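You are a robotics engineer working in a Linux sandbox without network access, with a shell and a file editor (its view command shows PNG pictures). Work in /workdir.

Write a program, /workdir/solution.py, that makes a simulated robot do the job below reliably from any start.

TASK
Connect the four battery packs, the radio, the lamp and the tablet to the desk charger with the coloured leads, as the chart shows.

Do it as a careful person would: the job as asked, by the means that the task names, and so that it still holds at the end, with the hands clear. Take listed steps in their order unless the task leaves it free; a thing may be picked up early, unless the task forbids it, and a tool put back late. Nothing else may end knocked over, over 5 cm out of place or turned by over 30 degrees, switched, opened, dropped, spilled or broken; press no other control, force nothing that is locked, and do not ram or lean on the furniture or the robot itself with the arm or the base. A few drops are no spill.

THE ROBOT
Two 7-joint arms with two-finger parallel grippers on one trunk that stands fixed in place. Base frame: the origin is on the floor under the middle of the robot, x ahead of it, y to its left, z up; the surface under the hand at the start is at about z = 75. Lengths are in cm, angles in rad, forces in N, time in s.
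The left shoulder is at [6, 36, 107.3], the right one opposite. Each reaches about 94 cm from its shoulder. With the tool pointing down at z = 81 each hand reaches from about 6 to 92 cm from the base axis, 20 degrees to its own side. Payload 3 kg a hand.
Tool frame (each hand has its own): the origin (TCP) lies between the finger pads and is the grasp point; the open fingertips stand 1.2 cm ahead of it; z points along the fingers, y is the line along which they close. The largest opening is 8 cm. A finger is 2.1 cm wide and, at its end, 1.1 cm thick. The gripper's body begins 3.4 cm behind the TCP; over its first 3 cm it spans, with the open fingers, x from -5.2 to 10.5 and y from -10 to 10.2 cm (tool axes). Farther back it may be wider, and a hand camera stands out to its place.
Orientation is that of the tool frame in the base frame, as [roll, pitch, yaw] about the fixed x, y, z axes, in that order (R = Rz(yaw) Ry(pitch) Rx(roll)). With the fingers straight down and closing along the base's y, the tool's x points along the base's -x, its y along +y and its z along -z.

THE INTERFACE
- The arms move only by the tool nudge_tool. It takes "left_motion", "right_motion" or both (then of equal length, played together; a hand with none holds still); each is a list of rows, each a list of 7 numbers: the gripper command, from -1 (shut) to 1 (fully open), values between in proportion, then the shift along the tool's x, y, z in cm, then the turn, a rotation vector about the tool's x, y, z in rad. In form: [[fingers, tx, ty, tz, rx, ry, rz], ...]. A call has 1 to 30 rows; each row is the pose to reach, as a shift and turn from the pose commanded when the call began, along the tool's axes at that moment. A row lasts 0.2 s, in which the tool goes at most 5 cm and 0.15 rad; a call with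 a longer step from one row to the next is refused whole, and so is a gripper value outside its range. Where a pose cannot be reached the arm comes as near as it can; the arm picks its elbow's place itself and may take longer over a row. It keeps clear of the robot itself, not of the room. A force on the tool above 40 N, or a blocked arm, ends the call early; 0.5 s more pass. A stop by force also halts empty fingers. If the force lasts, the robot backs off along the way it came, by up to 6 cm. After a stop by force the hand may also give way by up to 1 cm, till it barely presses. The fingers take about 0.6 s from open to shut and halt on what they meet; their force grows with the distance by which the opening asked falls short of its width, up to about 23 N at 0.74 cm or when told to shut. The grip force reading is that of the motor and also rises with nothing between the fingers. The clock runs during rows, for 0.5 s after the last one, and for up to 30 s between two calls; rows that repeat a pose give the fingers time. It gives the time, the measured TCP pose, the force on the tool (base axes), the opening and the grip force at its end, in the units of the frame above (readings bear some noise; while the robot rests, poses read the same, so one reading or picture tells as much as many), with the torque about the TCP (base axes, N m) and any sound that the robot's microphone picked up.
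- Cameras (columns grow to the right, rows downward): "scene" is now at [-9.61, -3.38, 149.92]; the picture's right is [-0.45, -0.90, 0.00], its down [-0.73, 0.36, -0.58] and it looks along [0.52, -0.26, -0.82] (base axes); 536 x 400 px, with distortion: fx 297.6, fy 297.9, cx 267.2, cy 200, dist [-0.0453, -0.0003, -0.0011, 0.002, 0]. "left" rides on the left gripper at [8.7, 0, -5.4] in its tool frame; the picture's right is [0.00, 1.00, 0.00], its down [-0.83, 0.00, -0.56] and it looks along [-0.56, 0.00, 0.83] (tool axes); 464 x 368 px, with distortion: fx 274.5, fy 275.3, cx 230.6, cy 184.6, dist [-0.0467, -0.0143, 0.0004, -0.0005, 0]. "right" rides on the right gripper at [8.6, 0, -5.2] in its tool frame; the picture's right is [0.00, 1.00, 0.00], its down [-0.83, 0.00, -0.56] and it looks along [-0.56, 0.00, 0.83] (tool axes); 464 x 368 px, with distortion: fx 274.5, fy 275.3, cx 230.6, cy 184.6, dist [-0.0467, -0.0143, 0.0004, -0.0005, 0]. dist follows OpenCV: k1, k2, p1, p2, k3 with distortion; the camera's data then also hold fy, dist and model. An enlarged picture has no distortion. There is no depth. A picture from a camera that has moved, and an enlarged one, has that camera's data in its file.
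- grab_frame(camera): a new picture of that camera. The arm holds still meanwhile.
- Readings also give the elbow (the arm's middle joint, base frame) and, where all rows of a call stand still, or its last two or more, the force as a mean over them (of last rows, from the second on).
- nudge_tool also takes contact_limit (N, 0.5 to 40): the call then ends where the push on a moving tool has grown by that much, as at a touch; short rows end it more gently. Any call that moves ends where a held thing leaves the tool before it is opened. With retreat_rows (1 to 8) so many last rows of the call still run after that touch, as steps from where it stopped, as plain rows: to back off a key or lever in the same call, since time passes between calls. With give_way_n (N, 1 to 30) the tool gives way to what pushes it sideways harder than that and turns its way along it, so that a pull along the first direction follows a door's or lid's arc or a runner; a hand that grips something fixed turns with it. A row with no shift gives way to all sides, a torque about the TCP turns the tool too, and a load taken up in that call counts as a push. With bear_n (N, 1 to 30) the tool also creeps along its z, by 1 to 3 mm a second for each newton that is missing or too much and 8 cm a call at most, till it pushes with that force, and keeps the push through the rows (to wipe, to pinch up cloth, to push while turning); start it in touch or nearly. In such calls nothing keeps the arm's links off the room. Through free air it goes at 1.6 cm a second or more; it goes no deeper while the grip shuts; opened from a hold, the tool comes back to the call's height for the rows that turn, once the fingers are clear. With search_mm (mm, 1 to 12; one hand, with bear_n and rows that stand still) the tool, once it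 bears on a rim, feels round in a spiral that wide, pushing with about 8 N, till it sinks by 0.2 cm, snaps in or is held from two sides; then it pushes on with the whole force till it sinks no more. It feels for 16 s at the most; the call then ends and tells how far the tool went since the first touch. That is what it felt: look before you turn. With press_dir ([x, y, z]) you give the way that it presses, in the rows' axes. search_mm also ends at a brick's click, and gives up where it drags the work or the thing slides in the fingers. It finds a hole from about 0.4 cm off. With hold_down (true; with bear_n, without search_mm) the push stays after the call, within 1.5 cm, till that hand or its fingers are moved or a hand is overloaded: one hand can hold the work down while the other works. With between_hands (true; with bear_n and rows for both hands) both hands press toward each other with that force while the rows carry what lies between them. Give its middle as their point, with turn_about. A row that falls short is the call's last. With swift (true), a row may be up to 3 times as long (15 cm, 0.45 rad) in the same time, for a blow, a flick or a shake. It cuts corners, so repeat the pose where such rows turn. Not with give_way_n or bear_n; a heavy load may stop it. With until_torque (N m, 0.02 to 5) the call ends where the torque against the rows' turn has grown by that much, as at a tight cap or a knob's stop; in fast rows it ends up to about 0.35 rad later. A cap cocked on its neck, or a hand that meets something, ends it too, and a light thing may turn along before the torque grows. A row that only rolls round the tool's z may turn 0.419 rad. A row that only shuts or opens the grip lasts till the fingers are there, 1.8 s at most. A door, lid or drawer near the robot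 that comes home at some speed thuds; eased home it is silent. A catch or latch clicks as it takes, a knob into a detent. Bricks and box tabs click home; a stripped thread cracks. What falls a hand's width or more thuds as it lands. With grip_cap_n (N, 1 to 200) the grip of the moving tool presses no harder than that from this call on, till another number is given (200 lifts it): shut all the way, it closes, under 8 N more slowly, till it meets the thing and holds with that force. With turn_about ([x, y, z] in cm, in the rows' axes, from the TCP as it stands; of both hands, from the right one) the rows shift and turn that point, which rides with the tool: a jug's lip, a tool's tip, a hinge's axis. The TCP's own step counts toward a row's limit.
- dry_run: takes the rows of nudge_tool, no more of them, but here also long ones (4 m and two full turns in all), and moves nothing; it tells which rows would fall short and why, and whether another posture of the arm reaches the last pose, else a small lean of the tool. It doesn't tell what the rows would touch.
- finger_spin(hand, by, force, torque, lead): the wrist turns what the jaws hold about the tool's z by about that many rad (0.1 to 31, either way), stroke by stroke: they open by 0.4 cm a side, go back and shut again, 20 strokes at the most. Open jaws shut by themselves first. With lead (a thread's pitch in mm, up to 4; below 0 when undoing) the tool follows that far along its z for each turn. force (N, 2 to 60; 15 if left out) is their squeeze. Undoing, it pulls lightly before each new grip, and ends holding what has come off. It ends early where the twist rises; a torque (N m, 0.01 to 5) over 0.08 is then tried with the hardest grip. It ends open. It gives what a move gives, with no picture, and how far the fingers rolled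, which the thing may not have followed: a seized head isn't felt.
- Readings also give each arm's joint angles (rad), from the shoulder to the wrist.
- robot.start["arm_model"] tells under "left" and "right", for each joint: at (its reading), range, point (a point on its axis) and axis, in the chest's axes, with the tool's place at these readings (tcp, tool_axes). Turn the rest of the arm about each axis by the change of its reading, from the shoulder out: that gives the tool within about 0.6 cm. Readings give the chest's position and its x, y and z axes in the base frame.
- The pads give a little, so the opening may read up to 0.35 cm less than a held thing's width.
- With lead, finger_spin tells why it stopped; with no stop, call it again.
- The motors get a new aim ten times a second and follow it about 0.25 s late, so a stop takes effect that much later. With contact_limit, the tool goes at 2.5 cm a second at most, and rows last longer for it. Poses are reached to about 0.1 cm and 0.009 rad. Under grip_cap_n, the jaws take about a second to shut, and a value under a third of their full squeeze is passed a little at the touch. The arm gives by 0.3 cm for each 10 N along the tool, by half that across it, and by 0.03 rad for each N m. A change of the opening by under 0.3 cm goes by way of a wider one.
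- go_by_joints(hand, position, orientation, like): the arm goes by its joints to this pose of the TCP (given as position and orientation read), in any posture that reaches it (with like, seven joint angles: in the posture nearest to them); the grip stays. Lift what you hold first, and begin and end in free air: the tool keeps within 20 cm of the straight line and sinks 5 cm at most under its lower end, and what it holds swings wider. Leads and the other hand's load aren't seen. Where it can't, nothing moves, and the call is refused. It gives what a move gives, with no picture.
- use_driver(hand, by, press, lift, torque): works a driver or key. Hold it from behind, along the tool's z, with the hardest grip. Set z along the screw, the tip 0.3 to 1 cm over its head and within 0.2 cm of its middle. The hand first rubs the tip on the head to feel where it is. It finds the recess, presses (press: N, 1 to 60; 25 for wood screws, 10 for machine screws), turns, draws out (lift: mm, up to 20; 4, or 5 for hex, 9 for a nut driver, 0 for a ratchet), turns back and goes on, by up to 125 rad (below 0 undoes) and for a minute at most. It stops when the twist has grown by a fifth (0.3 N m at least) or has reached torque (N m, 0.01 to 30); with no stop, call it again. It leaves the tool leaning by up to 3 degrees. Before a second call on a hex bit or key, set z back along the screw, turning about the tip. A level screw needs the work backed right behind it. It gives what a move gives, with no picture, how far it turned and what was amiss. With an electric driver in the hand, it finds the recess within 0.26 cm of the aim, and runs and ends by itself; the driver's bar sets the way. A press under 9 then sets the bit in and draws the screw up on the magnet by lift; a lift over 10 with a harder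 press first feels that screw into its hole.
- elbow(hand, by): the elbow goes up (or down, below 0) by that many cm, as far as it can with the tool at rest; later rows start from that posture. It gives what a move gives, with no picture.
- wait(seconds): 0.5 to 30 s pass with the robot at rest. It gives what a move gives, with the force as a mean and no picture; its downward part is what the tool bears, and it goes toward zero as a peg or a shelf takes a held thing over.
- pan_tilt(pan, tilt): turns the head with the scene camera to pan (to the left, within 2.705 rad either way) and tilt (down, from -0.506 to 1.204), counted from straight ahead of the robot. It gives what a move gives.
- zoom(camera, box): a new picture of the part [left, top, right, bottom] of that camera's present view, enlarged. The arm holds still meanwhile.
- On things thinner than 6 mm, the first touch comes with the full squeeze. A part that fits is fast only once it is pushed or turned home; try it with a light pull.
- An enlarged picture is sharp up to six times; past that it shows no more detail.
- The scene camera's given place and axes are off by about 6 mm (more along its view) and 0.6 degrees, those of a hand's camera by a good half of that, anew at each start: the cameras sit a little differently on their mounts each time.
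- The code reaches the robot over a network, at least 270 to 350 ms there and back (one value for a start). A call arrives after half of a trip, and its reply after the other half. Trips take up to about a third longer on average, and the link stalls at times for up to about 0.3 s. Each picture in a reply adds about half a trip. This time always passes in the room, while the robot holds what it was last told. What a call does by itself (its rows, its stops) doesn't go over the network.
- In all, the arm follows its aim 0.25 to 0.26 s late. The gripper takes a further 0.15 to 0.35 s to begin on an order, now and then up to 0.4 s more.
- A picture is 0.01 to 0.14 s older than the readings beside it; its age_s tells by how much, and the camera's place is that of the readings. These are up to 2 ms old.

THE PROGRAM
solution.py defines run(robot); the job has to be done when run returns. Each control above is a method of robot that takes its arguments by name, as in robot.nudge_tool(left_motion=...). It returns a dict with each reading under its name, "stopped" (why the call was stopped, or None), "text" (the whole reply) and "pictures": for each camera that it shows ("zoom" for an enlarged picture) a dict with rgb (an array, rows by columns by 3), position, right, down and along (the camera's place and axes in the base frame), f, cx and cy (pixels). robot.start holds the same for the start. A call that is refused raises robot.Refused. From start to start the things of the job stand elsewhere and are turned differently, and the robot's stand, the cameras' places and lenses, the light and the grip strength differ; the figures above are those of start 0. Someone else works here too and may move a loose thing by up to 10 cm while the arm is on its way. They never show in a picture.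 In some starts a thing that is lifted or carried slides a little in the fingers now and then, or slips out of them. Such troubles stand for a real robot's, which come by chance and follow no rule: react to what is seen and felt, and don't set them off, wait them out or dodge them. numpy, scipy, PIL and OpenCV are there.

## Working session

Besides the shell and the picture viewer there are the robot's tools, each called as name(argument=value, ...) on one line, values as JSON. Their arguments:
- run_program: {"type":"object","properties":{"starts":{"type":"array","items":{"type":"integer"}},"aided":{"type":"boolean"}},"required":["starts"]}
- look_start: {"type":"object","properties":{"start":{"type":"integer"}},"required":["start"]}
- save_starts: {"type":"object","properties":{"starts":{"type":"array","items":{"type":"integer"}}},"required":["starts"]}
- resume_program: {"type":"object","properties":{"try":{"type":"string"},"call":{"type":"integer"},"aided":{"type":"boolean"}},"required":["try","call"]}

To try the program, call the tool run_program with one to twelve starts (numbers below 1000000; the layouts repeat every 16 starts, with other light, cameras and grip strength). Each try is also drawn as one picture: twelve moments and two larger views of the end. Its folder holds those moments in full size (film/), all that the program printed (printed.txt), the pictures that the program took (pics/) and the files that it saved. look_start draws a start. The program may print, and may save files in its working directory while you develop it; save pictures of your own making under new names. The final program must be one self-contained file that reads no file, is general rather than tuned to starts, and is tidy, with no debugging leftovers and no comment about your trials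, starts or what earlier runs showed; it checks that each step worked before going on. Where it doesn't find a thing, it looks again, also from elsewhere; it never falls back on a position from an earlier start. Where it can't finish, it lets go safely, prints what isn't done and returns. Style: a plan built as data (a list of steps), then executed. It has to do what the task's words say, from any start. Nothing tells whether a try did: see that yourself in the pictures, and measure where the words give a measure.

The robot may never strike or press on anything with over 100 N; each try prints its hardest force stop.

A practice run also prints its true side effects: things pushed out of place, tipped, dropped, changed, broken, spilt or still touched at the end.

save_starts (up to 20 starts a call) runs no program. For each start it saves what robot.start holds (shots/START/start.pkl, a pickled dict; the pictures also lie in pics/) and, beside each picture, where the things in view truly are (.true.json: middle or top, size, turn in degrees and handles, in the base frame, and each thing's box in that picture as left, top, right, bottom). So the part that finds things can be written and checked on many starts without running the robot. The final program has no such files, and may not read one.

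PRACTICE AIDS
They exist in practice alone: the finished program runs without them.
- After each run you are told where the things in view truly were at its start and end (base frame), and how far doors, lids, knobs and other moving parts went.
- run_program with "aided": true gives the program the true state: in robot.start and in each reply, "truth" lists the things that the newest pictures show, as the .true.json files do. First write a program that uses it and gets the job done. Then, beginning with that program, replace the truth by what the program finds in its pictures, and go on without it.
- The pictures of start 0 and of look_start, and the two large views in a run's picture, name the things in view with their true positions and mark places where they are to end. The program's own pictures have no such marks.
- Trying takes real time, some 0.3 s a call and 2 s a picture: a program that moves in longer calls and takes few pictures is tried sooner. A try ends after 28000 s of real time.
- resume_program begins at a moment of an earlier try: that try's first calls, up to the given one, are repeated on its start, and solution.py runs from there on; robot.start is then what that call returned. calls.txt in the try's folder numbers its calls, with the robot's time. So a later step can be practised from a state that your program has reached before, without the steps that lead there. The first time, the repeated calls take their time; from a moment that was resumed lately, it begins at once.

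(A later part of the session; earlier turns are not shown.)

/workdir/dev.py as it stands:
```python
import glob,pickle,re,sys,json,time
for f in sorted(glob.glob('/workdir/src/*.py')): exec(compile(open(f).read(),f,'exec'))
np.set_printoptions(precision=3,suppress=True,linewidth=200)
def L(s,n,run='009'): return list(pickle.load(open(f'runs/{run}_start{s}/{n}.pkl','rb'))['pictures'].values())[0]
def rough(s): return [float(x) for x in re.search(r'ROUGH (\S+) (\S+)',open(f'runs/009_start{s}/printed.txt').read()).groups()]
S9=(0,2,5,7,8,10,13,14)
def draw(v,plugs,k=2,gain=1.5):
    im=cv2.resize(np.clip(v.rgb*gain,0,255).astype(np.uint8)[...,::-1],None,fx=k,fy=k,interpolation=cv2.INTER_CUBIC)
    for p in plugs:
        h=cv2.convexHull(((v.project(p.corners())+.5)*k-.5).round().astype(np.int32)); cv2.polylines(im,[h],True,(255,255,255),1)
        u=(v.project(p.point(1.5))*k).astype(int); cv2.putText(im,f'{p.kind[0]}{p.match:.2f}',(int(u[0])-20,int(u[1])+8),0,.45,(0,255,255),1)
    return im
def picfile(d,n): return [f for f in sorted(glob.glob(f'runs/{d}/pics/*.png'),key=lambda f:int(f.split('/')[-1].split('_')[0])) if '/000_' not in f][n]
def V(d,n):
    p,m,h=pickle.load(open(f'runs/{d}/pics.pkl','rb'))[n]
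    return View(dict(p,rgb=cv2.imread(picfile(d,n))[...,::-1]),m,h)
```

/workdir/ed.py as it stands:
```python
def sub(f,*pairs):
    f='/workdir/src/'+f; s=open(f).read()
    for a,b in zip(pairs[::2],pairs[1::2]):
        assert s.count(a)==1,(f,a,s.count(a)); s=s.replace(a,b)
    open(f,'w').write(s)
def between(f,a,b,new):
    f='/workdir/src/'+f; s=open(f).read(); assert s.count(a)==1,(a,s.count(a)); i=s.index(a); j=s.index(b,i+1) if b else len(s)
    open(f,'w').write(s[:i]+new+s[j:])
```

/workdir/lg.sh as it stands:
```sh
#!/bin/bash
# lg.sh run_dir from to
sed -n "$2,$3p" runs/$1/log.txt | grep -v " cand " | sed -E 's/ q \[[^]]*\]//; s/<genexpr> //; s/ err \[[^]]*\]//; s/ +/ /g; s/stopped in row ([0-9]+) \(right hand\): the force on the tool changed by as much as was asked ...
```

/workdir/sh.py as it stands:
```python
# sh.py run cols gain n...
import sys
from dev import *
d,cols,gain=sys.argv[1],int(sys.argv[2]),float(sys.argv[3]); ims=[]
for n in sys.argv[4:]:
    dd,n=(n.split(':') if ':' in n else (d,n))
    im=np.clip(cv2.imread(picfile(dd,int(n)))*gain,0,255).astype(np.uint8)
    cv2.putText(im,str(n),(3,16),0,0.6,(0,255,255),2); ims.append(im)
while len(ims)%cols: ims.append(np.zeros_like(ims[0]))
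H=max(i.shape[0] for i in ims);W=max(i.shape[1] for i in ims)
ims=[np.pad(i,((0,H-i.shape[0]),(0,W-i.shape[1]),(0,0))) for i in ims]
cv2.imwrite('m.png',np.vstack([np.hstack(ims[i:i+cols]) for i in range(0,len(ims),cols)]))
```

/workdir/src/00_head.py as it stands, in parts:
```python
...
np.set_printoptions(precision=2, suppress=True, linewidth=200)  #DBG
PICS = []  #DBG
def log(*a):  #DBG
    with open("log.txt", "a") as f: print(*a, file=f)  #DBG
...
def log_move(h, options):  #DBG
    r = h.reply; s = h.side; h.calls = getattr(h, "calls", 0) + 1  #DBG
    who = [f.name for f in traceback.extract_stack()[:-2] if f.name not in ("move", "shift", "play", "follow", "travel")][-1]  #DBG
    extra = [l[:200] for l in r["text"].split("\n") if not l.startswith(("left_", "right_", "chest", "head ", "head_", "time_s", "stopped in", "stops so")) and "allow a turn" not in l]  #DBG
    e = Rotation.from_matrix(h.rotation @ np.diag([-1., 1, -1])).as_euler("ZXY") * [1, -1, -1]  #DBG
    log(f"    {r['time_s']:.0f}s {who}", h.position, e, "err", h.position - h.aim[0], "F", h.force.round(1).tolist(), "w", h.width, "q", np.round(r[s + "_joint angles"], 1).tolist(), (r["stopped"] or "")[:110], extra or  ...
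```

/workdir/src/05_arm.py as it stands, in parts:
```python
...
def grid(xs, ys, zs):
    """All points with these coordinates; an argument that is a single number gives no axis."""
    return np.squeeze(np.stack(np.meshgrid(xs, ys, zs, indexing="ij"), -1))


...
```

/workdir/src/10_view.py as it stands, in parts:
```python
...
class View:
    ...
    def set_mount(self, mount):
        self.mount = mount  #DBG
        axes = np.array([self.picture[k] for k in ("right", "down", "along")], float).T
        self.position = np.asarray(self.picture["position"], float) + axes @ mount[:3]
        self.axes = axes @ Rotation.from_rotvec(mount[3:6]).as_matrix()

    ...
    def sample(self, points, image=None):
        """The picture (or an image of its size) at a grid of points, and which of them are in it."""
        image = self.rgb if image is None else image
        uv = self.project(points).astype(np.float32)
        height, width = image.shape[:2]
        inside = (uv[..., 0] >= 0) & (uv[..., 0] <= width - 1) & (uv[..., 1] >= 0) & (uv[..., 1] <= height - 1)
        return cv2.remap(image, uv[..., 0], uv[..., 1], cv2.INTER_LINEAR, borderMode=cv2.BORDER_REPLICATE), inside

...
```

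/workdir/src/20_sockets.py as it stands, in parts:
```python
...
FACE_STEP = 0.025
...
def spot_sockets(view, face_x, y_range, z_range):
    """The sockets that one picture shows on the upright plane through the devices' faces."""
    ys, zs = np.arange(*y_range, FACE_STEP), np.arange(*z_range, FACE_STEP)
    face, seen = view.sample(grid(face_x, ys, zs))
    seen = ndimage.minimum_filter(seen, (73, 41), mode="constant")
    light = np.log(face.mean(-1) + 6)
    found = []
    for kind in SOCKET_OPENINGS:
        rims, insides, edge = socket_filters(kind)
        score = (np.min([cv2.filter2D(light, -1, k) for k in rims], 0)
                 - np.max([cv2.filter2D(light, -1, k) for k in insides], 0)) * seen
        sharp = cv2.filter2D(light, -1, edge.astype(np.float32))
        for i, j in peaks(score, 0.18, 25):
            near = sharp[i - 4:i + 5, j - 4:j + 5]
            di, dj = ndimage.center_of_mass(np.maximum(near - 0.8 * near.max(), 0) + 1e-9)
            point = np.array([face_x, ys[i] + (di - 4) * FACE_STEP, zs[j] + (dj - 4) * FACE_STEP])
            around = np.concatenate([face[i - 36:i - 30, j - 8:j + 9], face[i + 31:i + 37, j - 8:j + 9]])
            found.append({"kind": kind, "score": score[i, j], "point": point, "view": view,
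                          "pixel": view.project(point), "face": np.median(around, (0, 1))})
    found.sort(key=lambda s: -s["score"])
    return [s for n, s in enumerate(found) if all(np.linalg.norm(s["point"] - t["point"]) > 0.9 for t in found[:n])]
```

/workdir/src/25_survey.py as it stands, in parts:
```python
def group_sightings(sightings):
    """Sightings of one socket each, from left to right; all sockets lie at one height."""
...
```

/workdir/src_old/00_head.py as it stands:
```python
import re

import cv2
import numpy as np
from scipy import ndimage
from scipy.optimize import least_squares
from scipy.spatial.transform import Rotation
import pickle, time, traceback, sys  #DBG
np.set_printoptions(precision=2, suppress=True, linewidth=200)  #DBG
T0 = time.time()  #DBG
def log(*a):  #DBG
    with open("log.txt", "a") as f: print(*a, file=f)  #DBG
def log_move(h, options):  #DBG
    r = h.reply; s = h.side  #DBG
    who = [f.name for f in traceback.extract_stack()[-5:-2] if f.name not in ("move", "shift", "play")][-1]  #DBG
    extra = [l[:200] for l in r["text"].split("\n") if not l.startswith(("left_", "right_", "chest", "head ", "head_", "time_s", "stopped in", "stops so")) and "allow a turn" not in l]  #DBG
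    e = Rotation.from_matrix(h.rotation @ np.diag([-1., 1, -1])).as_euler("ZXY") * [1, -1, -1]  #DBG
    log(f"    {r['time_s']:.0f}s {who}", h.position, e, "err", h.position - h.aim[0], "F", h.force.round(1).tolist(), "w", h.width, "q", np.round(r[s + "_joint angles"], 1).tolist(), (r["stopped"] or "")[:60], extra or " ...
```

View /workdir/m.png

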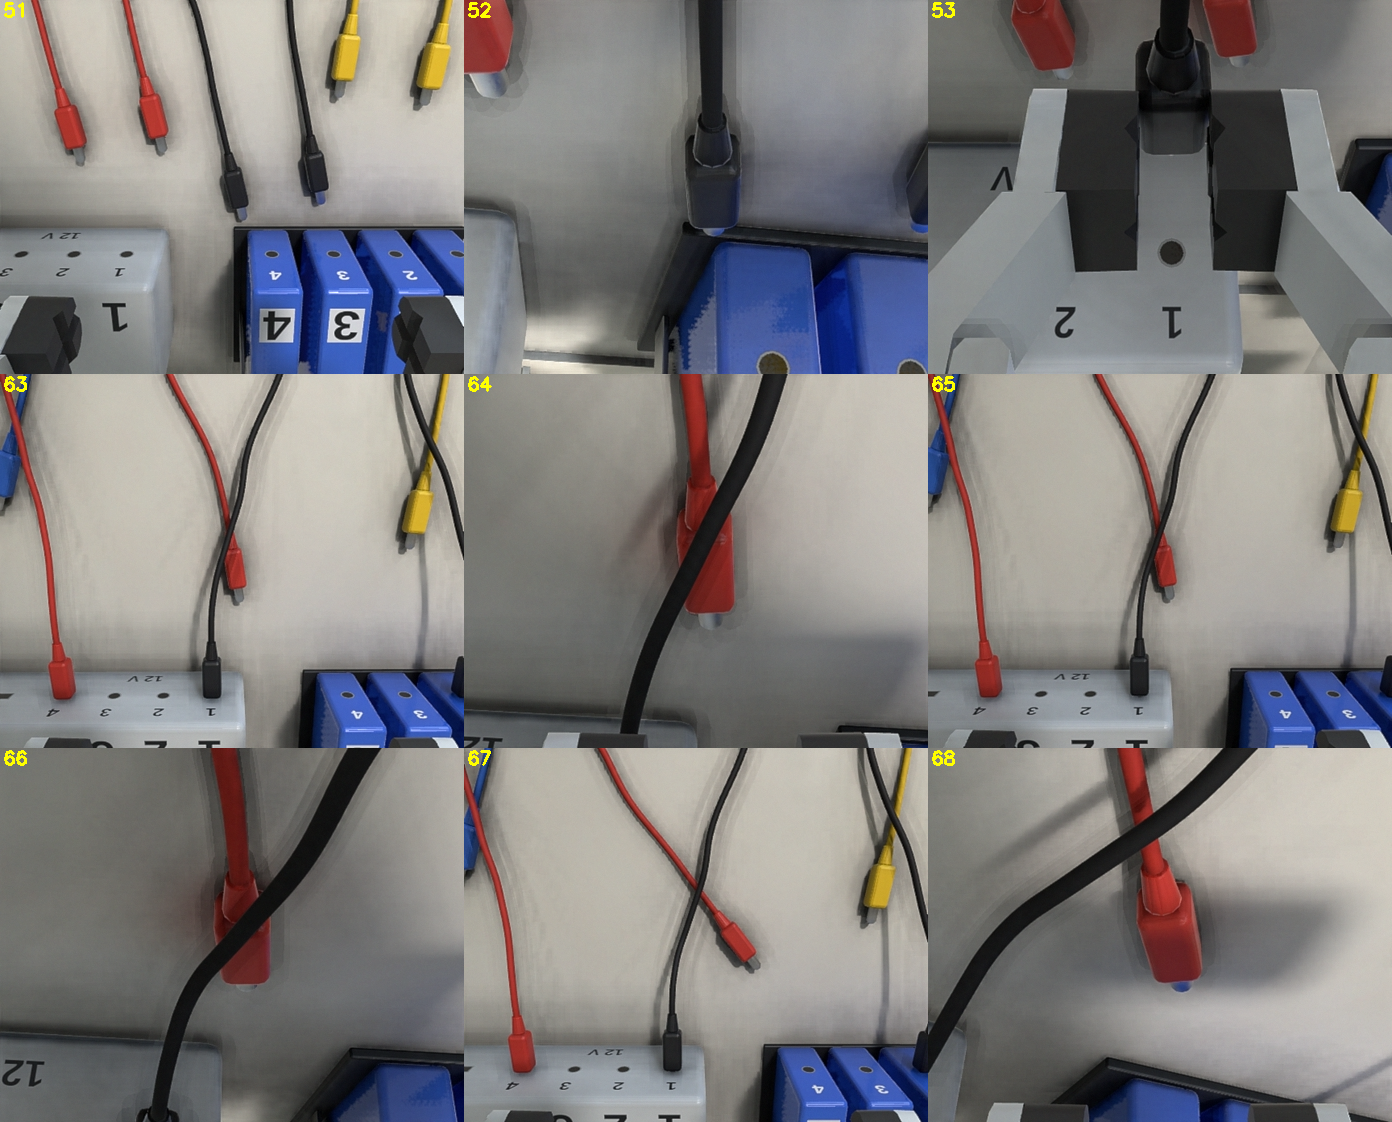

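```bash
cd /workdir && grep -n "^STEP\|^TROUBLE" runs/016_start5/log.txt | cut -c1-60 | sed -n '18,200p' | tr '\n' ';' | sed 's/TROUBLE/T/g; s/STEP //g; s/misses //g'; echo; a=$(grep -n "^STEP port B" runs/016_start5/log.txt | head -1 | cut -d: -f1); ./lg.sh 016_start5 $a $((a+60)) 190
```

```text
663:T the fingers don't hold the plug alone;664:port B purple 2;683:T the fingers don't hold the plug alone;684:port B purple 3;703:T the fingers don't hold the plug alone;704:port B purple 4;723:T the fingers don't hold the plug alone;724:port B purple 5;743:T the fingers don't hold the plug alone;744:port B purple 6;763:T the fingers don't hold the plug alone;765:radio purple 7;774:T blocked;793:T in draw_out the fingers don't hold the plug alon;794:radio purple 7;803:T blocked;822:T in draw_out the fingers don't hold the plug alon;823:radio purple 7;832:T blocked;851:T in draw_out the fingers don't hold the plug alon;852:radio purple 7;861:T blocked;880:T in draw_out the fingers don't hold the plug alon;881:radio purple 7;890:T blocked;903:T in draw_out the plug isn't where it was seen;904:radio purple 7;913:T blocked;926:T in draw_out the plug isn't where it was seen;927:radio purple 7;936:T blocked;949:T in draw_out the plug isn't where it was seen;951:port C green 7;970:T the fingers don't hold the plug alone;971:port C green 8;995:T the plug needs a better grip;1001:port C green 8;1025:T the plug needs a better grip;1031:port C green 8;1055:T the plug needs a better grip;1061:port C green 8;1085:T the plug needs a better grip;1091:port C green 8;1114:T the plug needs a better grip;1120:port C green 8;1144:T the plug needs a better grip;1151:tablet green 8;1173:T the plug needs a better grip;1179:tablet green 8;1201:T the plug needs a better grip;1207:tablet green 8;1231:T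 the plug needs a better grip;1237:tablet green 8;1269:lamp orange 0;1300:port A orange 0;1353:port B purple 0;1368:T something is under the fingers;1369:port B purple 1;1388:T the fingers don't hold the plug alone;1389:port B purple 2;1408:T the fingers don't hold the plug alone;1409:port B purple 3;1428:T the fingers don't hold the plug alone;1429:port B purple 4;1448:T the fingers don't hold the plug alone;1449:port B purple 5;1468:T the fingers don't hold the plug alone;1469:port B purple 6;1488:T the fingers don't hold the plug alone;1490:radio purple 7;1499:T blocked;1508:T in draw_out the plug lies out of the hand's rea;1509:radio purple 7;1518:T blocked;1527:T in draw_out the plug lies out of the hand's rea;1528:radio purple 7;1537:T blocked;1546:T in draw_out the plug lies out of the hand's rea;1547:radio purple 7;1556:T blocked;1565:T in draw_out the plug lies out of the hand's rea;1566:radio purple 7;1575:T blocked;1584:T in draw_out the plug lies out of the hand's rea;1585:radio purple 7;1594:T blocked;1603:T in draw_out the plug lies out of the hand's rea;1604:radio purple 7;1613:T blocked;1622:T in draw_out the plug lies out of the hand's rea;1624:port C green 7;1646:T the fingers don't hold the plug alone;1647:port C green 8;1665:T the fingers don't hold the plug alone;1666:port C green 9;1672:T blocked;1679:T in draw_out the plug slipped out;1682:port C green 9;1688:T blocked;1744:T in draw_out the plug wasn't found;1745:port C green 9;1754:T blocked;1825:T in draw_out the plug lies out of the hand's rea;1826:port C green 9;1832:T blocked;1900:T in draw_out the plug lies out of the hand's rea;1901:port C green 9;1907:T blocked;1972:T in draw_out the plug lies out of the hand's rea;1974:tablet green 9;2035:T blocked;2041:T in draw_out the plug lies out of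 the hand's rea;2042:tablet green 9;2101:T blocked;2107:T in draw_out the plug lies out of the hand's rea;2108:tablet green 9;2169:T the plug wasn't found;2170:tablet green 10;2228:T blocked;2245:T in draw_out the lead or the hand caught on some;2251:tablet green 10;2259:T blocked;2290:tablet green 0;2320:T the plug needs a better grip;2326:tablet green 0;2349:T the plug needs a better grip;
STEP port B purple misses 0
 994s [56.62 -63.07 91.83] [0. -0. -0.24] F [-0.4, 0.0, -0.7] w 7.98 
 PIC 103 look
 found {'port B': purple flat [55.97 -64.93 75.54] ypr [0.43 0.01 -0.] m0.95, 'radio': purple small [57.99 -69.29 75.53] ypr [0.43 0.01 -0.02] m0.94}
 grasp purple flat [55.97 -64.93 75.54] ypr [0.43 0.01 -0.] m0.95 port B ([0.0, 0.2, 0.35, 2.05, 0.0, 1.2, 0.3], 1.72)
 1000s [53.67 -65.07 81.81] [0.43 0.35 0.2] F [0.4, 0.1, 0.4] w 3.15 
 PIC 104 look
 grasp purple flat [56.01 -64.93 75.4] ypr [0.44 -0.02 0.] m0.94 port B ([0.0, 0.2, 0.35, 2.05, 0.0, 1.2, 0.0], 1.62)
 1003s [53.8 -65.18 78.95] [0.44 0.35 0.2] F [0.3, -0.4, 0.8] w 3.15 
 1005s [53.95 -65.13 77.22] [0.44 0.35 0.2] F [0.1, 0.0, 0.5] w 3.15 TOUCH 10
 touch -0.08 off [0.1 0.04 -0.08]
 1006s [53.89 -65.2 77.31] [0.44 0.35 0.2] F [0.0, -0.2, 0.4] w 3.15 
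 1008s [53.91 -65.2 77.09] [0.44 0.35 0.2] F [-0.8, 0.8, 0.0] w 1.93 
 1010s [53.9 -65.19 77.14] [0.44 0.35 0.2] F [-0.8, 0.0, 1.9] w 0.0 
 1012s [53.95 -65.25 77.11] [0.44 0.35 0.2] F [1.5, -1.5, 2.7] w 2.53 
TROUBLE the fingers don't hold the plug alone
STEP port B purple misses 1
 1016s [56.41 -63.25 91.67] [-0. 0. -0.25] F [0.0, 0.3, 0.6] w 8.01 
 PIC 105 look
 found {'port B': purple flat [56.3 -65.56 75.53] ypr [0.43 0.01 -0.01] m0.95, 'radio': purple small [58. -69.31 75.52] ypr [0.43 0.01 -0.02] m0.95}
 grasp purple flat [56.3 -65.56 75.53] ypr [0.43 0.01 -0.01] m0.95 port B ([-0.3, 0.35, 0.35, 1.85, 0.0, 1.2, 0.0], 3.66)
 1022s [54.43 -65.47 81.91] [0.13 0.35 0.35] F [1.0, 0.5, 0.6] w 3.68 
 PIC 106 look
 grasp purple flat [56.33 -65.56 75.46] ypr [0.44 -0.01 0.] m0.94 port B ([-0.3, 0.35, 0.35, 1.85, 0.0, 1.2, 0.0], 3.6)
 1025s [54.48 -65.51 78.97] [0.14 0.35 0.35] F [0.3, 0.4, 0.5] w 3.68 
 1027s [54.44 -65.43 77.37] [0.14 0.35 0.35] F [1.0, -0.3, 0.5] w 3.68 TOUCH 9 
 touch -0.12 off [-0.07 0.04 -0.12]
 1028s [54.44 -65.43 77.37] [0.14 0.35 0.35] F [0.6, -0.6, 0.2] w 3.68 
 1030s [54.49 -65.53 77.19] [0.14 0.35 0.35] F [0.5, 0.1, -0.2] w 1.87 
 1033s [54.48 -65.49 77.26] [0.14 0.35 0.35] F [0.5, 0.0, 1.9] w 0.0 
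 1035s [54.49 -65.48 77.19] [0.14 0.35 0.35] F [-0.1, 0.9, 1.1] w 2.61 
TROUBLE the fingers don't hold the plug alone
STEP port B purple misses 2
 1038s [56.41 -63.42 91.85] [-0. 0. -0.25] F [1.2, -0.3, 1.0] w 7.99 
 PIC 107 look
 found {'port B': purple flat [56.47 -66.27 75.54] ypr [0.35 0.01 -0.01] m0.95, 'radio': purple small [58.01 -69.31 75.53] ypr [0.43 0.01 -0.02] m0.94}
 grasp purple flat [56.47 -66.27 75.54] ypr [0.35 0.01 -0.01] m0.95 port B ([-0.15, 0.2, 0.35, 2.05, 0.0, 2.0, 0.6], 5.37)
 1043s [54.2 -65.66 82.] [0.2 0.35 0.2] F [0.2, 0.3, -0.6] w 4.19 
 PIC 108 look
 grasp purple flat [56.51 -66.26 75.42] ypr [0.36 -0.03 0.] m0.94 port B ([-0.45, 0.35, 0.35, 2.3, 0.0, 1.2, 0.0], 5.37)
 1047s [54.21 -65.86 79.04] [-0.09 0.35 0.35] F [0.1, -0.1, -0.1] w 3.95 
 1050s [54.41 -65.87 77.45] [-0.08 0.35 0.35] F [0.2, 0.0, -0.8] w 3.95 TOUCH 10
 touch -0.09 off [0.04 0.02 -0.09]
 1051s [54.36 -65.95 77.44] [-0.09 0.35 0.35] F [0.0, 0.6, 1.0] w 3.95 
 1052s [54.37 -65.94 77.14] [-0.08 0.35 0.35] F [-0.2, -0.5, 0.8] w 1.87 
 1055s [54.36 -65.93 77.18] [-0.08 0.35 0.35] F [0.4, 0.6, 0.8] w 0.01 
 1057s [54.35 -65.93 77.2] [-0.08 0.35 0.35] F [0.3, 0.4, 0.6] w 2.61 
TROUBLE the fingers don't hold the plug alone
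STEP port B purple misses 3
```

```bash
cd /workdir && python sh.py 016_start5 3 1.5 103 104 105 106 107 108; a=$(grep -n "^STEP port C" runs/016_start5/log.txt | head -1 | cut -d: -f1); ./lg.sh 016_start5 $a $((a+105)) 170 | grep -v "^ *[0-9]*s .*w [78]\.[0-9]* $" | head -100
```

```text
STEP port C green misses 7
 PIC 138 look
 found {'port C': green flat [53.33 -41.8 75.53] ypr [0.34 0.01 0.01] m0.96, 'tablet': green small [54.94 -46.31 75.53] ypr [0.34 0.01 -0.01] m0.95}
 grasp green flat [53.33 -41.8 75.53] ypr [0.34 0.01 0.01] m0.96 port C ([0.3, 0.35, 0.35, 2.05, 0.0, 1.2, 0.0], 7.12)
 1306s [51.23 -42.23 81.99] [0.64 0.35 0.35] F [0.6, 0.3, 0.7] w 3.66 
 PIC 139 look
 grasp green flat [53.32 -41.78 75.44] ypr [0.35 0.02 0.04] m0.93 port C ([0.3, 0.35, 0.35, 2.05, 0.0, 1.2, 0.0], 7.14)
 1309s [51.2 -42.19 78.94] [0.65 0.35 0.35] F [-0.6, 0.3, -0.5] w 3.66 
 1312s [51.1 -42.07 77.38] [0.65 0.35 0.35] F [0.7, -0.6, -1.4] w 3.65 TOUCH 10
 touch -0.11 off [0.06 -0.01 -0.11]
 1313s [51.11 -42.06 77.48] [0.65 0.35 0.35] F [0.2, 0.5, 0.1] w 3.63 
 1314s [51.11 -42.05 77.38] [0.65 0.35 0.35] F [-0.4, 0.4, 0.0] w 1.86 TOUCH 2 
 1316s [51.11 -42.06 77.38] [0.65 0.35 0.35] F [0.1, 0.0, 0.0] w 0.0 
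 1319s [51.11 -42.06 77.38] [0.65 0.35 0.35] F [0.4, -0.6, -0.3] w 2.56 
TROUBLE the fingers don't hold the plug alone
STEP port C green misses 8
 PIC 140 look
 found {'port C': green flat [53.54 -42.09 75.52] ypr [0.33 0.01 0.01] m0.96, 'tablet': green small [54.95 -46.32 75.53] ypr [0.34 0.01 -0.02] m0.95}
 grasp green flat [53.54 -42.09 75.52] ypr [0.33 0.01 0.01] m0.96 port C ([0.15, 0.35, -0.12, 2.3, 0.0, 0.55, 0.0], 6.83)
 1329s [51.37 -43.12 81.28] [0.47 -0.12 0.35] F [-0.1, -0.9, -0.3] w 2.59 
 PIC 141 look
 grasp green flat [53.54 -42.07 75.46] ypr [0.33 0.02 0.03] m0.93 port C ([0.15, 0.35, -0.12, 2.3, 0.0, 0.55, 0.0], 6.89)
 1332s [51.32 -43.14 78.37] [0.48 -0.12 0.35] F [-0.1, 0.7, -0.3] w 2.59 
 1335s [51.51 -43.16 76.75] [0.48 -0.12 0.35] F [-0.8, 0.7, -0.2] w 2.59 TOUCH 10
 touch -0.08 off [0.01 -0.07 -0.08]
 1336s [51.51 -43.16 76.75] [0.48 -0.12 0.35] F [-0.1, 0.9, 0.6] w 2.59 
 1338s [51.51 -43.16 76.75] [0.48 -0.12 0.35] F [-0.3, -0.5, -0.1] w 1.85 
 1340s [51.45 -43.14 76.77] [0.48 -0.12 0.35] F [0.4, 0.7, 1.0] w 1.48 
 1342s [51.51 -43.15 78.46] [0.48 -0.12 0.35] F [-0.1, 0.5, -0.3] w 1.48 
 grasp green small [54.95 -46.32 75.53] ypr [0.34 0. 0.] m0.00 tablet ([0.0, 0.55, 0.12, 2.05, 0.0, 1.2, 0.3], 1.96)
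 1348s [48.49 -37.87 83.02] [0. -0. -0.1] F [0.5, 0.1, -0.6] w 1.48 
 PIC 142 look
 held green flat [50.05 -37.86 80.82] ypr [0. 0.45 0.] m0.00 -> green flat [50.09 -37.87 80.83] ypr [0. 0.52 -0.] m0.84 by [0.03 -0. 0.02]
 patch 0.37 lean 0
TROUBLE the plug needs a better grip
 1352s [51.12 -38.44 80.09] [0. -0. 0.42] F [0.1, -0.5, -0.9] w 1.48 
 1356s [51.02 -38.53 76.8] [0. -0. 0.42] F [-0.3, -0.4, 1.1] w 1.48 TOUCH 13
 1357s [50.94 -38.5 76.87] [0. -0. 0.42] F [0.1, -0.8, 0.3] w 1.48 
 1359s [50.94 -38.51 76.88] [0. -0. 0.42] F [0.4, -0.3, -0.4] w 2.38 
 1361s [49.97 -38.56 78.88] [0. -0. 0.42] F [0.9, 0.4, 0.1] w 2.38 
STEP port C green misses 8
 PIC 143 look
 found {'port C': green flat [53.65 -38.52 75.5] ypr [0.07 0. 0.] m0.97, 'tablet': green small [55.03 -46.44 75.52] ypr [0.14 0. -0.03] m0.95}
 grasp green flat [53.65 -38.52 75.5] ypr [0.07 0. 0.] m0.97 port C ([0.15, 0.35, -0.12, 2.3, 0.0, 0.55, 0.0], 6.68)
 1370s [51.34 -38.91 81.38] [0.21 -0.12 0.35] F [-0.1, 0.0, 0.3] w 2.53 
 PIC 144 look
 grasp green flat [53.65 -38.5 75.46] ypr [0.08 0.01 0.02] m0.94 port C ([0.15, 0.35, -0.12, 2.3, 0.0, 0.55, 0.0], 6.68)
 1374s [51.38 -39.05 78.39] [0.22 -0.11 0.35] F [-0.6, 0.3, -0.1] w 2.53 
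 1376s [51.41 -39.07 76.73] [0.22 -0.11 0.35] F [-0.1, 0.6, 0.0] w 2.53 TOUCH 10
 touch -0.1 off [-0.01 -0.1 -0.1]
 1377s [51.39 -38.97 76.74] [0.22 -0.11 0.35] F [-0.6, -0.1, -0.1] w 2.53 
 1379s [51.4 -38.99 76.74] [0.22 -0.11 0.35] F [0.4, 0.2, -0.2] w 1.95 
 1382s [51.39 -38.99 76.79] [0.22 -0.11 0.35] F [0.2, 1.0, 1.3] w 1.49 
 1383s [51.42 -38.91 78.47] [0.22 -0.11 0.35] F [-0.9, -0.5, 0.0] w 1.49 
 grasp green small [55.03 -46.44 75.52] ypr [0.14 0. 0.] m0.00 tablet ([0.0, 0.55, 0.12, 2.05, 0.0, 1.2, 0.3], 2.34)
 1388s [48.52 -37.83 82.97] [0.01 -0.01 -0.1] F [0.0, -0.5, 0.0] w 1.49 
 PIC 145 look
 held green flat [50.05 -37.8 80.78] ypr [0.01 0.44 0.01] m0.00 -> green flat [50.06 -37.82 80.69] ypr [0.02 0.55 0.01] m0.83 by [0.05 -0.02 -0.08]
 patch 0.31 lean 0
TROUBLE the plug needs a better grip
 1393s [49.52 -41.68 80.08] [0. -0.01 0.45] F [0.7, 0.3, 1.1] w 1.49 
 1396s [49.57 -41.48 76.79] [0. -0.01 0.45] F [0.3, 0.0, -0.1] w 1.49 TOUCH 13
 1397s [49.57 -41.48 76.88] [0. -0.01 0.45] F [-0.4, 0.1, 0.8] w 1.49 
 1399s [49.57 -41.47 76.88] [0. -0.01 0.45] F [-0.2, -0.4, -1.1] w 2.4 
 1401s [48.54 -41.34 78.9] [0. -0.01 0.45] F [0.4, 0.3, 0.5] w 2.4 
STEP port C green misses 8
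 PIC 146 look
 found {'port C': green flat [52.24 -41.53 75.51] ypr [-0.06 0. 0.01] m0.96, 'tablet': green small [55. -46.53 75.51] ypr [0.02 -0. -0.02] m0.96}
 grasp green flat [52.24 -41.53 75.51] ypr [-0.06 0. 0.01] m0.96 port C ([0.15, 0.35, -0.12, 2.3, 0.0, 0.55, 0.0], 6.64)
 1410s [50.07 -41.64 81.31] [0.09 -0.12 0.35] F [0.1, 0.1, -0.9] w 2.52 
 PIC 147 look
 grasp green flat [52.26 -41.53 75.45] ypr [-0.06 -0.01 0.01] m0.94 port C ([0.15, 0.35, -0.12, 2.3, 0.0, 0.55, 0.0], 6.63)
 1413s [50.02 -41.69 78.36] [0.09 -0.12 0.35] F [-0.3, -0.2, -0.5] w 2.52 
 1416s [49.97 -41.72 76.7] [0.09 -0.12 0.35] F [0.1, 0.1, -0.2] w 2.54 TOUCH 10
 touch -0.13 off [-0.01 -0.03 -0.13]
 1417s [49.97 -41.72 76.7] [0.09 -0.12 0.35] F [1.0, -0.9, 0.8] w 2.54 
 1419s [49.92 -41.82 76.73] [0.09 -0.12 0.35] F [-1.1, 0.6, 0.8] w 1.9 
 1421s [49.92 -41.82 76.78] [0.09 -0.11 0.35] F [0.0, -0.6, 1.8] w 1.49 
 1423s [49.88 -41.76 78.43] [0.09 -0.11 0.35] F [0.1, 0.0, 0.4] w 1.49 
 grasp green small [55. -46.53 75.5] ypr [0.02 0. 0.] m0.00 tablet ([0.0, 0.55, 0.12, 2.05, 0.0, 1.2, 0.3], 2.4)
 1428s [48.5 -37.81 83.08] [0. -0. -0.09] F [-0.1, -0.1, 0.6] w 1.49 
 PIC 148 look
 held green flat [50.08 -37.8 80.87] ypr [0. 0.42 0.] m0.00 -> green flat [50.19 -37.84 80.84] ypr [0.01 0.48 0.01] m0.84 by [0.11 -0.04 0.03]
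 patch 0.23 lean 0
TROUBLE the plug needs a better grip
 1432s [50.95 -39.12 80.15] [0. -0. 0.39] F [0.1, 0.1, -0.6] w 1.49 
```

View /workdir/m.png

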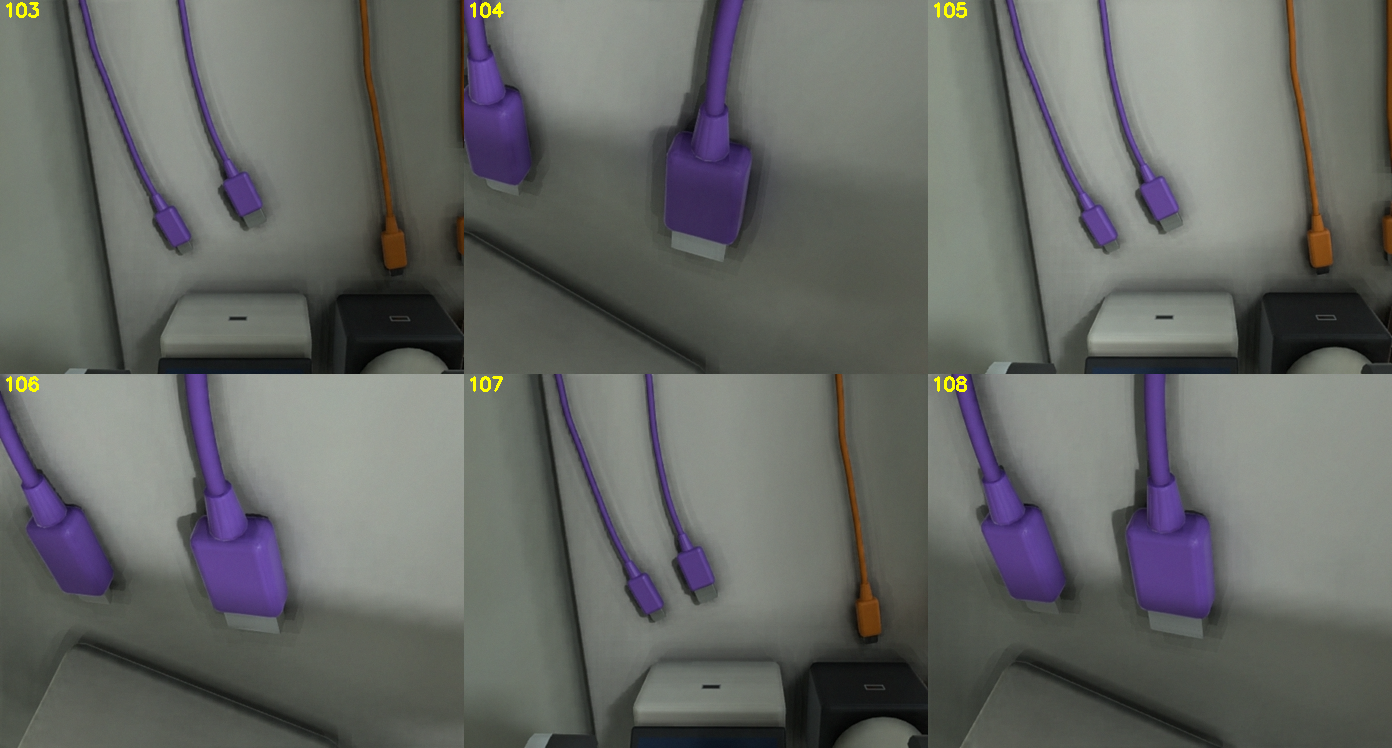

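```bash
cd /workdir && a=$(grep -n "^STEP port B" runs/016_start0/log.txt | head -1 | cut -d: -f1); ./lg.sh 016_start0 $a $((a+40)) 170 | grep "found\|grasp\|STEP\|PIC"; python - <<'E'
from ed import *
sub('00_head.py','''if f.name not in ("move", "shift", "play", "follow", "travel")]''','''if f.name not in ("move", "shift", "play", "follow", "travel", "<genexpr>", "grip")]''',
 '''extra = [l[:200]''','''if r["time_s"] > LIMIT: log("ABORT"); raise SystemExit  #DBG
    extra = [l[:200]''','PICS = []  #DBG','PICS = []; LIMIT = 1700  #DBG')
sub('20_sockets.py','''    ys, zs = np.arange(*y_range, FACE_STEP), np.arange(*z_range, FACE_STEP)
''','''    ys, zs = np.arange(*y_range, FACE_STEP), np.arange(*z_range, FACE_STEP)
    ys = ys[view.sample(grid(face_x, ys, zs[[0, -1]]))[1].any(1) & (np.abs(ys - view.position[1]) < 28)]
    if len(ys) < 100:
        return []
''')
E
cat > t9.py <<'E'
from dev import *
import sys
def survey(d,ns,guess=None):
    views=[V(d,n) for n in ns]; mount,sock=pickle.load(open(f'runs/{d}/desk.pkl','rb'))
    face=sock['port 1'][0]; middle=(sock['pack 1'][1]+sock['pack 4'][1])/2
    for v in views: v.set_mount(mount)
    t=time.time()
    s=[s for v in views for s in spot_sockets(v,face,(middle-66,middle+10),(77.6,79.6))]
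    print(d,time.time()-t)
    for g in group_sightings(s): print('  ',g[0]['kind'],[(round(float(x['score']),2),*(x['point'][1:]-g[0]['point'][1:]).round(2).tolist()) for x in g],g[0]['point'])
survey('016_start0',range(1,11)); survey('016_start5',range(1,11))
E
python t9.py; grep "^sockets" runs/016_start[257]/log.txt | cut -c1-230
```

```text
STEP port B purple misses 0
 PIC 94 look
 found {'port B': purple flat [42.44 -57.18 75.49] ypr [-0.56 0.01 0.] m0.95, 'radio': purple small [39.89 -61.24 75.48] ypr [-0.56 0.01 0.01] m0.95}
 grasp purple flat [42.44 -57.18 75.49] ypr [-0.56 0.01 0.] m0.95 port B ([0.0, 0.35, 0.0, 1.85, 0.0, 1.2, 0.0], 0.0)
 PIC 95 look
 grasp purple flat [42.46 -57.18 75.44] ypr [-0.56 -0. -0.01] m0.94 port B ([0.0, 0.35, 0.0, 1.85, 0.0, 1.2, 0.0], 0.0)
 grasp purple small [39.22 -61.74 75.49] ypr [-1.3 0. 0.] m0.00 radio ([0.0, 0.48, 0.12, 1.85, 0.0, 1.2, 0.3], 1.06)
 PIC 96 look
STEP radio purple misses 0
 PIC 97 look
 found {'radio': purple small [39.23 -60.74 75.47] ypr [-1.49 0.02 0.01] m0.95}
 grasp purple small [39.23 -60.74 75.47] ypr [-1.49 0.02 0.01] m0.95 radio ([0.0, 0.48, 0.0, 1.85, 0.0, 1.2, 0.0], 0.15)
 PIC 98 look
 grasp purple small [39.25 -60.75 75.41] ypr [-1.48 0.03 0.01] m0.94 radio ([0.0, 0.48, 0.0, 1.85, 0.0, 1.2, 0.0], 0.15)
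016_start0 2.6802165508270264
   round [(0.74, 0.0, 0.0), (0.66, -0.03, -0.02)] [56.531  3.735 78.582]
   round [(0.83, 0.0, 0.0), (0.69, -0.04, -0.02)] [56.531  0.335 78.585]
   round [(1.15, 0.0, 0.0), (1.08, 0.0, -0.0), (0.89, 0.04, 0.02)] [56.531 -3.108 78.566]
   round [(1.8, 0.0, 0.0), (0.73, -0.03, -0.03), (0.65, -0.03, -0.02)] [56.531 -6.473 78.591]
   round [(0.4, 0.0, 0.0), (0.25, -0.52, -0.2)] [ 56.531 -12.074  78.649]
   round [(0.98, 0.0, 0.0), (0.68, -0.08, -0.06), (0.47, -0.01, -0.02)] [ 56.531 -14.473  78.616]
   round [(0.73, 0.0, 0.0), (0.57, -0.1, -0.05), (0.46, -0.01, -0.03)] [ 56.531 -17.37   78.616]
   round [(0.73, 0.0, 0.0), (0.55, -0.01, -0.03), (0.51, -0.11, -0.05)] [ 56.531 -20.27   78.616]
   round [(0.76, 0.0, 0.0), (0.75, -0.01, -0.01), (0.64, -0.0, -0.04), (0.46, -0.13, -0.06)] [ 56.531 -23.173  78.621]
   flat [(1.02, 0.0, 0.0), (0.83, 0.05, 0.03), (0.78, 0.04, -0.02), (0.76, 0.03, 0.01), (0.44, -0.13, -0.05)] [ 56.531 -27.126  78.594]
   flat [(1.04, 0.0, 0.0), (0.83, 0.04, 0.03), (0.82, 0.04, -0.02), (0.66, 0.02, 0.0)] [ 56.531 -30.022  78.594]
   flat [(1.15, 0.0, 0.0), (1.08, -0.02, 0.0), (0.86, 0.01, -0.02)] [ 56.531 -32.9    78.593]
   small [(1.02, 0.0, 0.0), (0.73, -0.04, 0.01)] [ 56.531 -41.679  78.597]
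   small [(0.85, 0.0, 0.0), (0.81, 0.02, 0.01), (0.77, 0.04, 0.02)] [ 56.531 -51.32   78.569]
   small [(0.88, 0.0, 0.0), (0.77, -0.04, -0.02), (0.75, -0.0, -0.01)] [ 56.531 -60.703  78.589]
016_start5 2.661386013031006
   round [(0.75, 0.0, 0.0), (0.66, 0.03, -0.03)] [61.526 -1.298 78.647]
   round [(0.83, 0.0, 0.0), (0.68, 0.03, -0.03)] [61.526 -4.702 78.648]
   round [(1.81, 0.0, 0.0), (1.53, 0.02, -0.02), (1.13, -0.02, 0.02)] [61.526 -8.093 78.622]
   round [(0.85, 0.0, 0.0), (0.67, 0.03, -0.02), (0.65, 0.04, -0.02)] [ 61.526 -11.521  78.645]
   round [(0.35, 0.0, 0.0), (0.23, -0.65, -0.07)] [ 61.526 -16.932  78.556]
   round [(0.91, 0.0, 0.0), (0.7, -0.01, -0.03), (0.57, 0.0, 0.02)] [ 61.526 -19.49   78.658]
   round [(0.71, 0.0, 0.0), (0.7, 0.01, 0.01), (0.61, -0.01, -0.03)] [ 61.526 -22.39   78.658]
   round [(0.74, 0.0, 0.0), (0.56, 0.01, 0.01), (0.51, -0.01, -0.03)] [ 61.526 -25.292  78.661]
   round [(0.82, 0.0, 0.0), (0.81, 0.0, 0.03), (0.67, 0.03, 0.02), (0.42, -0.01, 0.0)] [ 61.526 -28.2    78.633]
   flat [(1.06, 0.0, 0.0), (0.82, -0.03, -0.02), (0.8, -0.04, -0.05), (0.78, -0.0, -0.03), (0.45, -0.05, -0.04)] [ 61.526 -32.071  78.674]
   flat [(1.08, 0.0, 0.0), (0.84, -0.0, -0.03), (0.83, -0.04, -0.01), (0.71, -0.04, -0.05)] [ 61.526 -34.97   78.672]
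   flat [(1.09, 0.0, 0.0), (0.89, -0.0, -0.04), (0.62, -0.04, -0.05)] [ 61.526 -37.871  78.673]
   small [(0.92, 0.0, 0.0), (0.77, 0.03, 0.01)] [ 61.526 -46.692  78.667]
   small [(0.75, 0.0, 0.0), (0.72, -0.01, 0.02), (0.64, -0.0, 0.01)] [ 61.526 -56.288  78.653]
   small [(1.13, 0.0, 0.0), (1.0, 0.01, -0.02), (0.76, 0.01, 0.0)] [ 61.526 -65.688  78.671]
runs/016_start2/log.txt:sockets {'pack': 4, 'port': 4, 'usb': 3, 'radio': 1, 'lamp': 1, 'tablet': 1} [3, 2, 3, 3, 3, 3, 3, 4, 5, 5, 4, 3, 3, 3] [0.87, 0.88, 0.91, 0.82, 0.95, 1.18, 0.68, 1.64, 1.06, 1.08, 1.1, 1.02, 0.99, 1.11]
runs/016_start5/log.txt:sockets {'pack': 4, 'port': 5, 'usb': 3, 'radio': 1, 'lamp': 1, 'tablet': 1} [2, 2, 3, 4, 2, 3, 3, 3, 4, 5, 5, 4, 2, 3, 3] [0.72, 0.79, 1.82, 0.87, 0.35, 0.94, 0.75, 0.77, 0.82, 1.06, 1.1, 1.1, 0.92, 0.75, 
runs/016_start5/log.txt:sockets {'pack': 4, 'port': 5, 'usb': 3, 'radio': 1, 'lamp': 1, 'tablet': 1} [2, 2, 3, 4, 2, 3, 3, 3, 4, 5, 5, 4, 2, 3, 3] [0.71, 0.8, 1.83, 0.88, 0.35, 0.93, 0.76, 0.77, 0.82, 1.06, 1.1, 1.11, 0.92, 0.74, 
runs/016_start5/log.txt:sockets {'pack': 4, 'port': 5, 'usb': 3, 'radio': 1, 'lamp': 1, 'tablet': 1} [4, 4, 5, 6, 2, 5, 5, 5, 6, 7, 7, 6, 4, 5, 4] [0.9, 1.65, 1.81, 0.95, 0.35, 0.94, 1.07, 1.01, 1.05, 1.07, 1.11, 1.11, 0.92, 0.83,
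runs/016_start5/log.txt:sockets {'pack': 4, 'port': 5, 'usb': 3, 'radio': 1, 'lamp': 1, 'tablet': 1} [4, 4, 5, 6, 2, 5, 5, 5, 6, 7, 7, 6, 4, 5, 4] [0.9, 1.65, 1.81, 0.95, 0.35, 0.94, 1.07, 1.02, 1.05, 1.07, 1.1, 1.11, 0.93, 0.83, 
runs/016_start5/log.txt:sockets {'pack': 4, 'port': 5, 'usb': 3, 'radio': 0, 'lamp': 1, 'tablet': 1} [2, 2, 3, 4, 2, 3, 3, 3, 4, 4, 5, 5, 3, 3] [0.71, 0.96, 2.1, 1.32, 0.39, 0.96, 0.77, 0.75, 0.81, 0.9, 1.06, 1.09, 0.86, 1.14]
runs/016_start5/log.txt:sockets {'pack': 4, 'port': 5, 'usb': 3, 'radio': 0, 'lamp': 1, 'tablet': 1} [2, 2, 3, 4, 2, 3, 3, 3, 4, 4, 5, 5, 3, 3] [0.72, 0.95, 2.09, 1.32, 0.4, 0.95, 0.77, 0.74, 0.82, 0.91, 1.07, 1.1, 0.86, 1.14]
runs/016_start5/log.txt:sockets {'pack': 4, 'port': 5, 'usb': 3, 'radio': 1, 'lamp': 1, 'tablet': 1} [4, 4, 5, 6, 2, 5, 5, 5, 6, 6, 8, 7, 3, 5, 4] [0.93, 1.04, 2.11, 1.29, 0.38, 1.0, 1.01, 1.34, 1.03, 0.92, 1.1, 1.11, 0.92, 0.86, 
runs/016_start5/log.txt:sockets {'pack': 4, 'port': 5, 'usb': 3, 'radio': 1, 'lamp': 1, 'tablet': 1} [4, 4, 5, 6, 2, 5, 5, 5, 6, 6, 8, 7, 3, 5, 4] [0.92, 1.05, 2.11, 1.28, 0.39, 0.99, 1.0, 1.34, 1.02, 0.93, 1.1, 1.1, 0.92, 0.84, 1
runs/016_start5/log.txt:sockets {'pack': 4, 'port': 5, 'usb': 3, 'radio': 0, 'lamp': 1, 'tablet': 1} [2, 2, 3, 4, 2, 3, 3, 3, 4, 4, 5, 4, 3, 3] [0.7, 0.95, 2.0, 1.46, 0.36, 0.96, 0.76, 0.74, 0.88, 0.9, 1.06, 1.11, 1.02, 1.15]
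runs/016_start5/log.txt:sockets {'pack': 4, 'port': 5, 'usb': 3, 'radio': 0, 'lamp': 1, 'tablet': 1} [2, 2, 3, 4, 2, 3, 3, 3, 4, 4, 5, 4, 3, 3] [0.69, 0.95, 2.0, 1.46, 0.36, 0.96, 0.77, 0.75, 0.88, 0.89, 1.05, 1.1, 1.02, 1.15]
runs/016_start5/log.txt:sockets {'pack': 4, 'port': 5, 'usb': 3, 'radio': 1, 'lamp': 1, 'tablet': 1} [4, 4, 5, 6, 2, 5, 5, 5, 6, 6, 8, 6, 3, 5, 4] [0.93, 1.14, 2.01, 1.44, 0.37, 0.95, 1.02, 1.16, 1.06, 0.88, 1.04, 1.06, 0.99, 1.04
runs/016_start5/log.txt:sockets {'pack': 4, 'port': 5, 'usb': 3, 'radio': 1, 'lamp': 1, 'tablet': 1} [4, 4, 5, 6, 2, 5, 5, 5, 6, 6, 8, 6, 3, 5, 4] [0.93, 1.14, 2.01, 1.43, 0.37, 0.95, 1.01, 1.16, 1.05, 0.87, 1.04, 1.07, 0.99, 1.05
runs/016_start5/log.txt:sockets {'pack': 4, 'port': 4, 'usb': 3, 'radio': 1, 'lamp': 1, 'tablet': 1} [2, 2, 3, 4, 3, 3, 3, 4, 5, 5, 4, 2, 3, 4] [0.77, 0.86, 1.92, 0.93, 0.89, 0.7, 0.77, 0.84, 1.05, 1.08, 1.09, 0.78, 1.0, 1.25]
runs/016_start7/log.txt:sockets {'pack': 4, 'port': 4, 'usb': 3, 'radio': 1, 'lamp': 1, 'tablet': 1} [2, 2, 4, 3, 3, 3, 3, 4, 5, 5, 4, 2, 3, 3] [1.44, 1.18, 0.96, 1.06, 1.15, 0.68, 1.04, 0.7, 0.98, 1.0, 1.03, 0.91, 0.99, 0.93]
```

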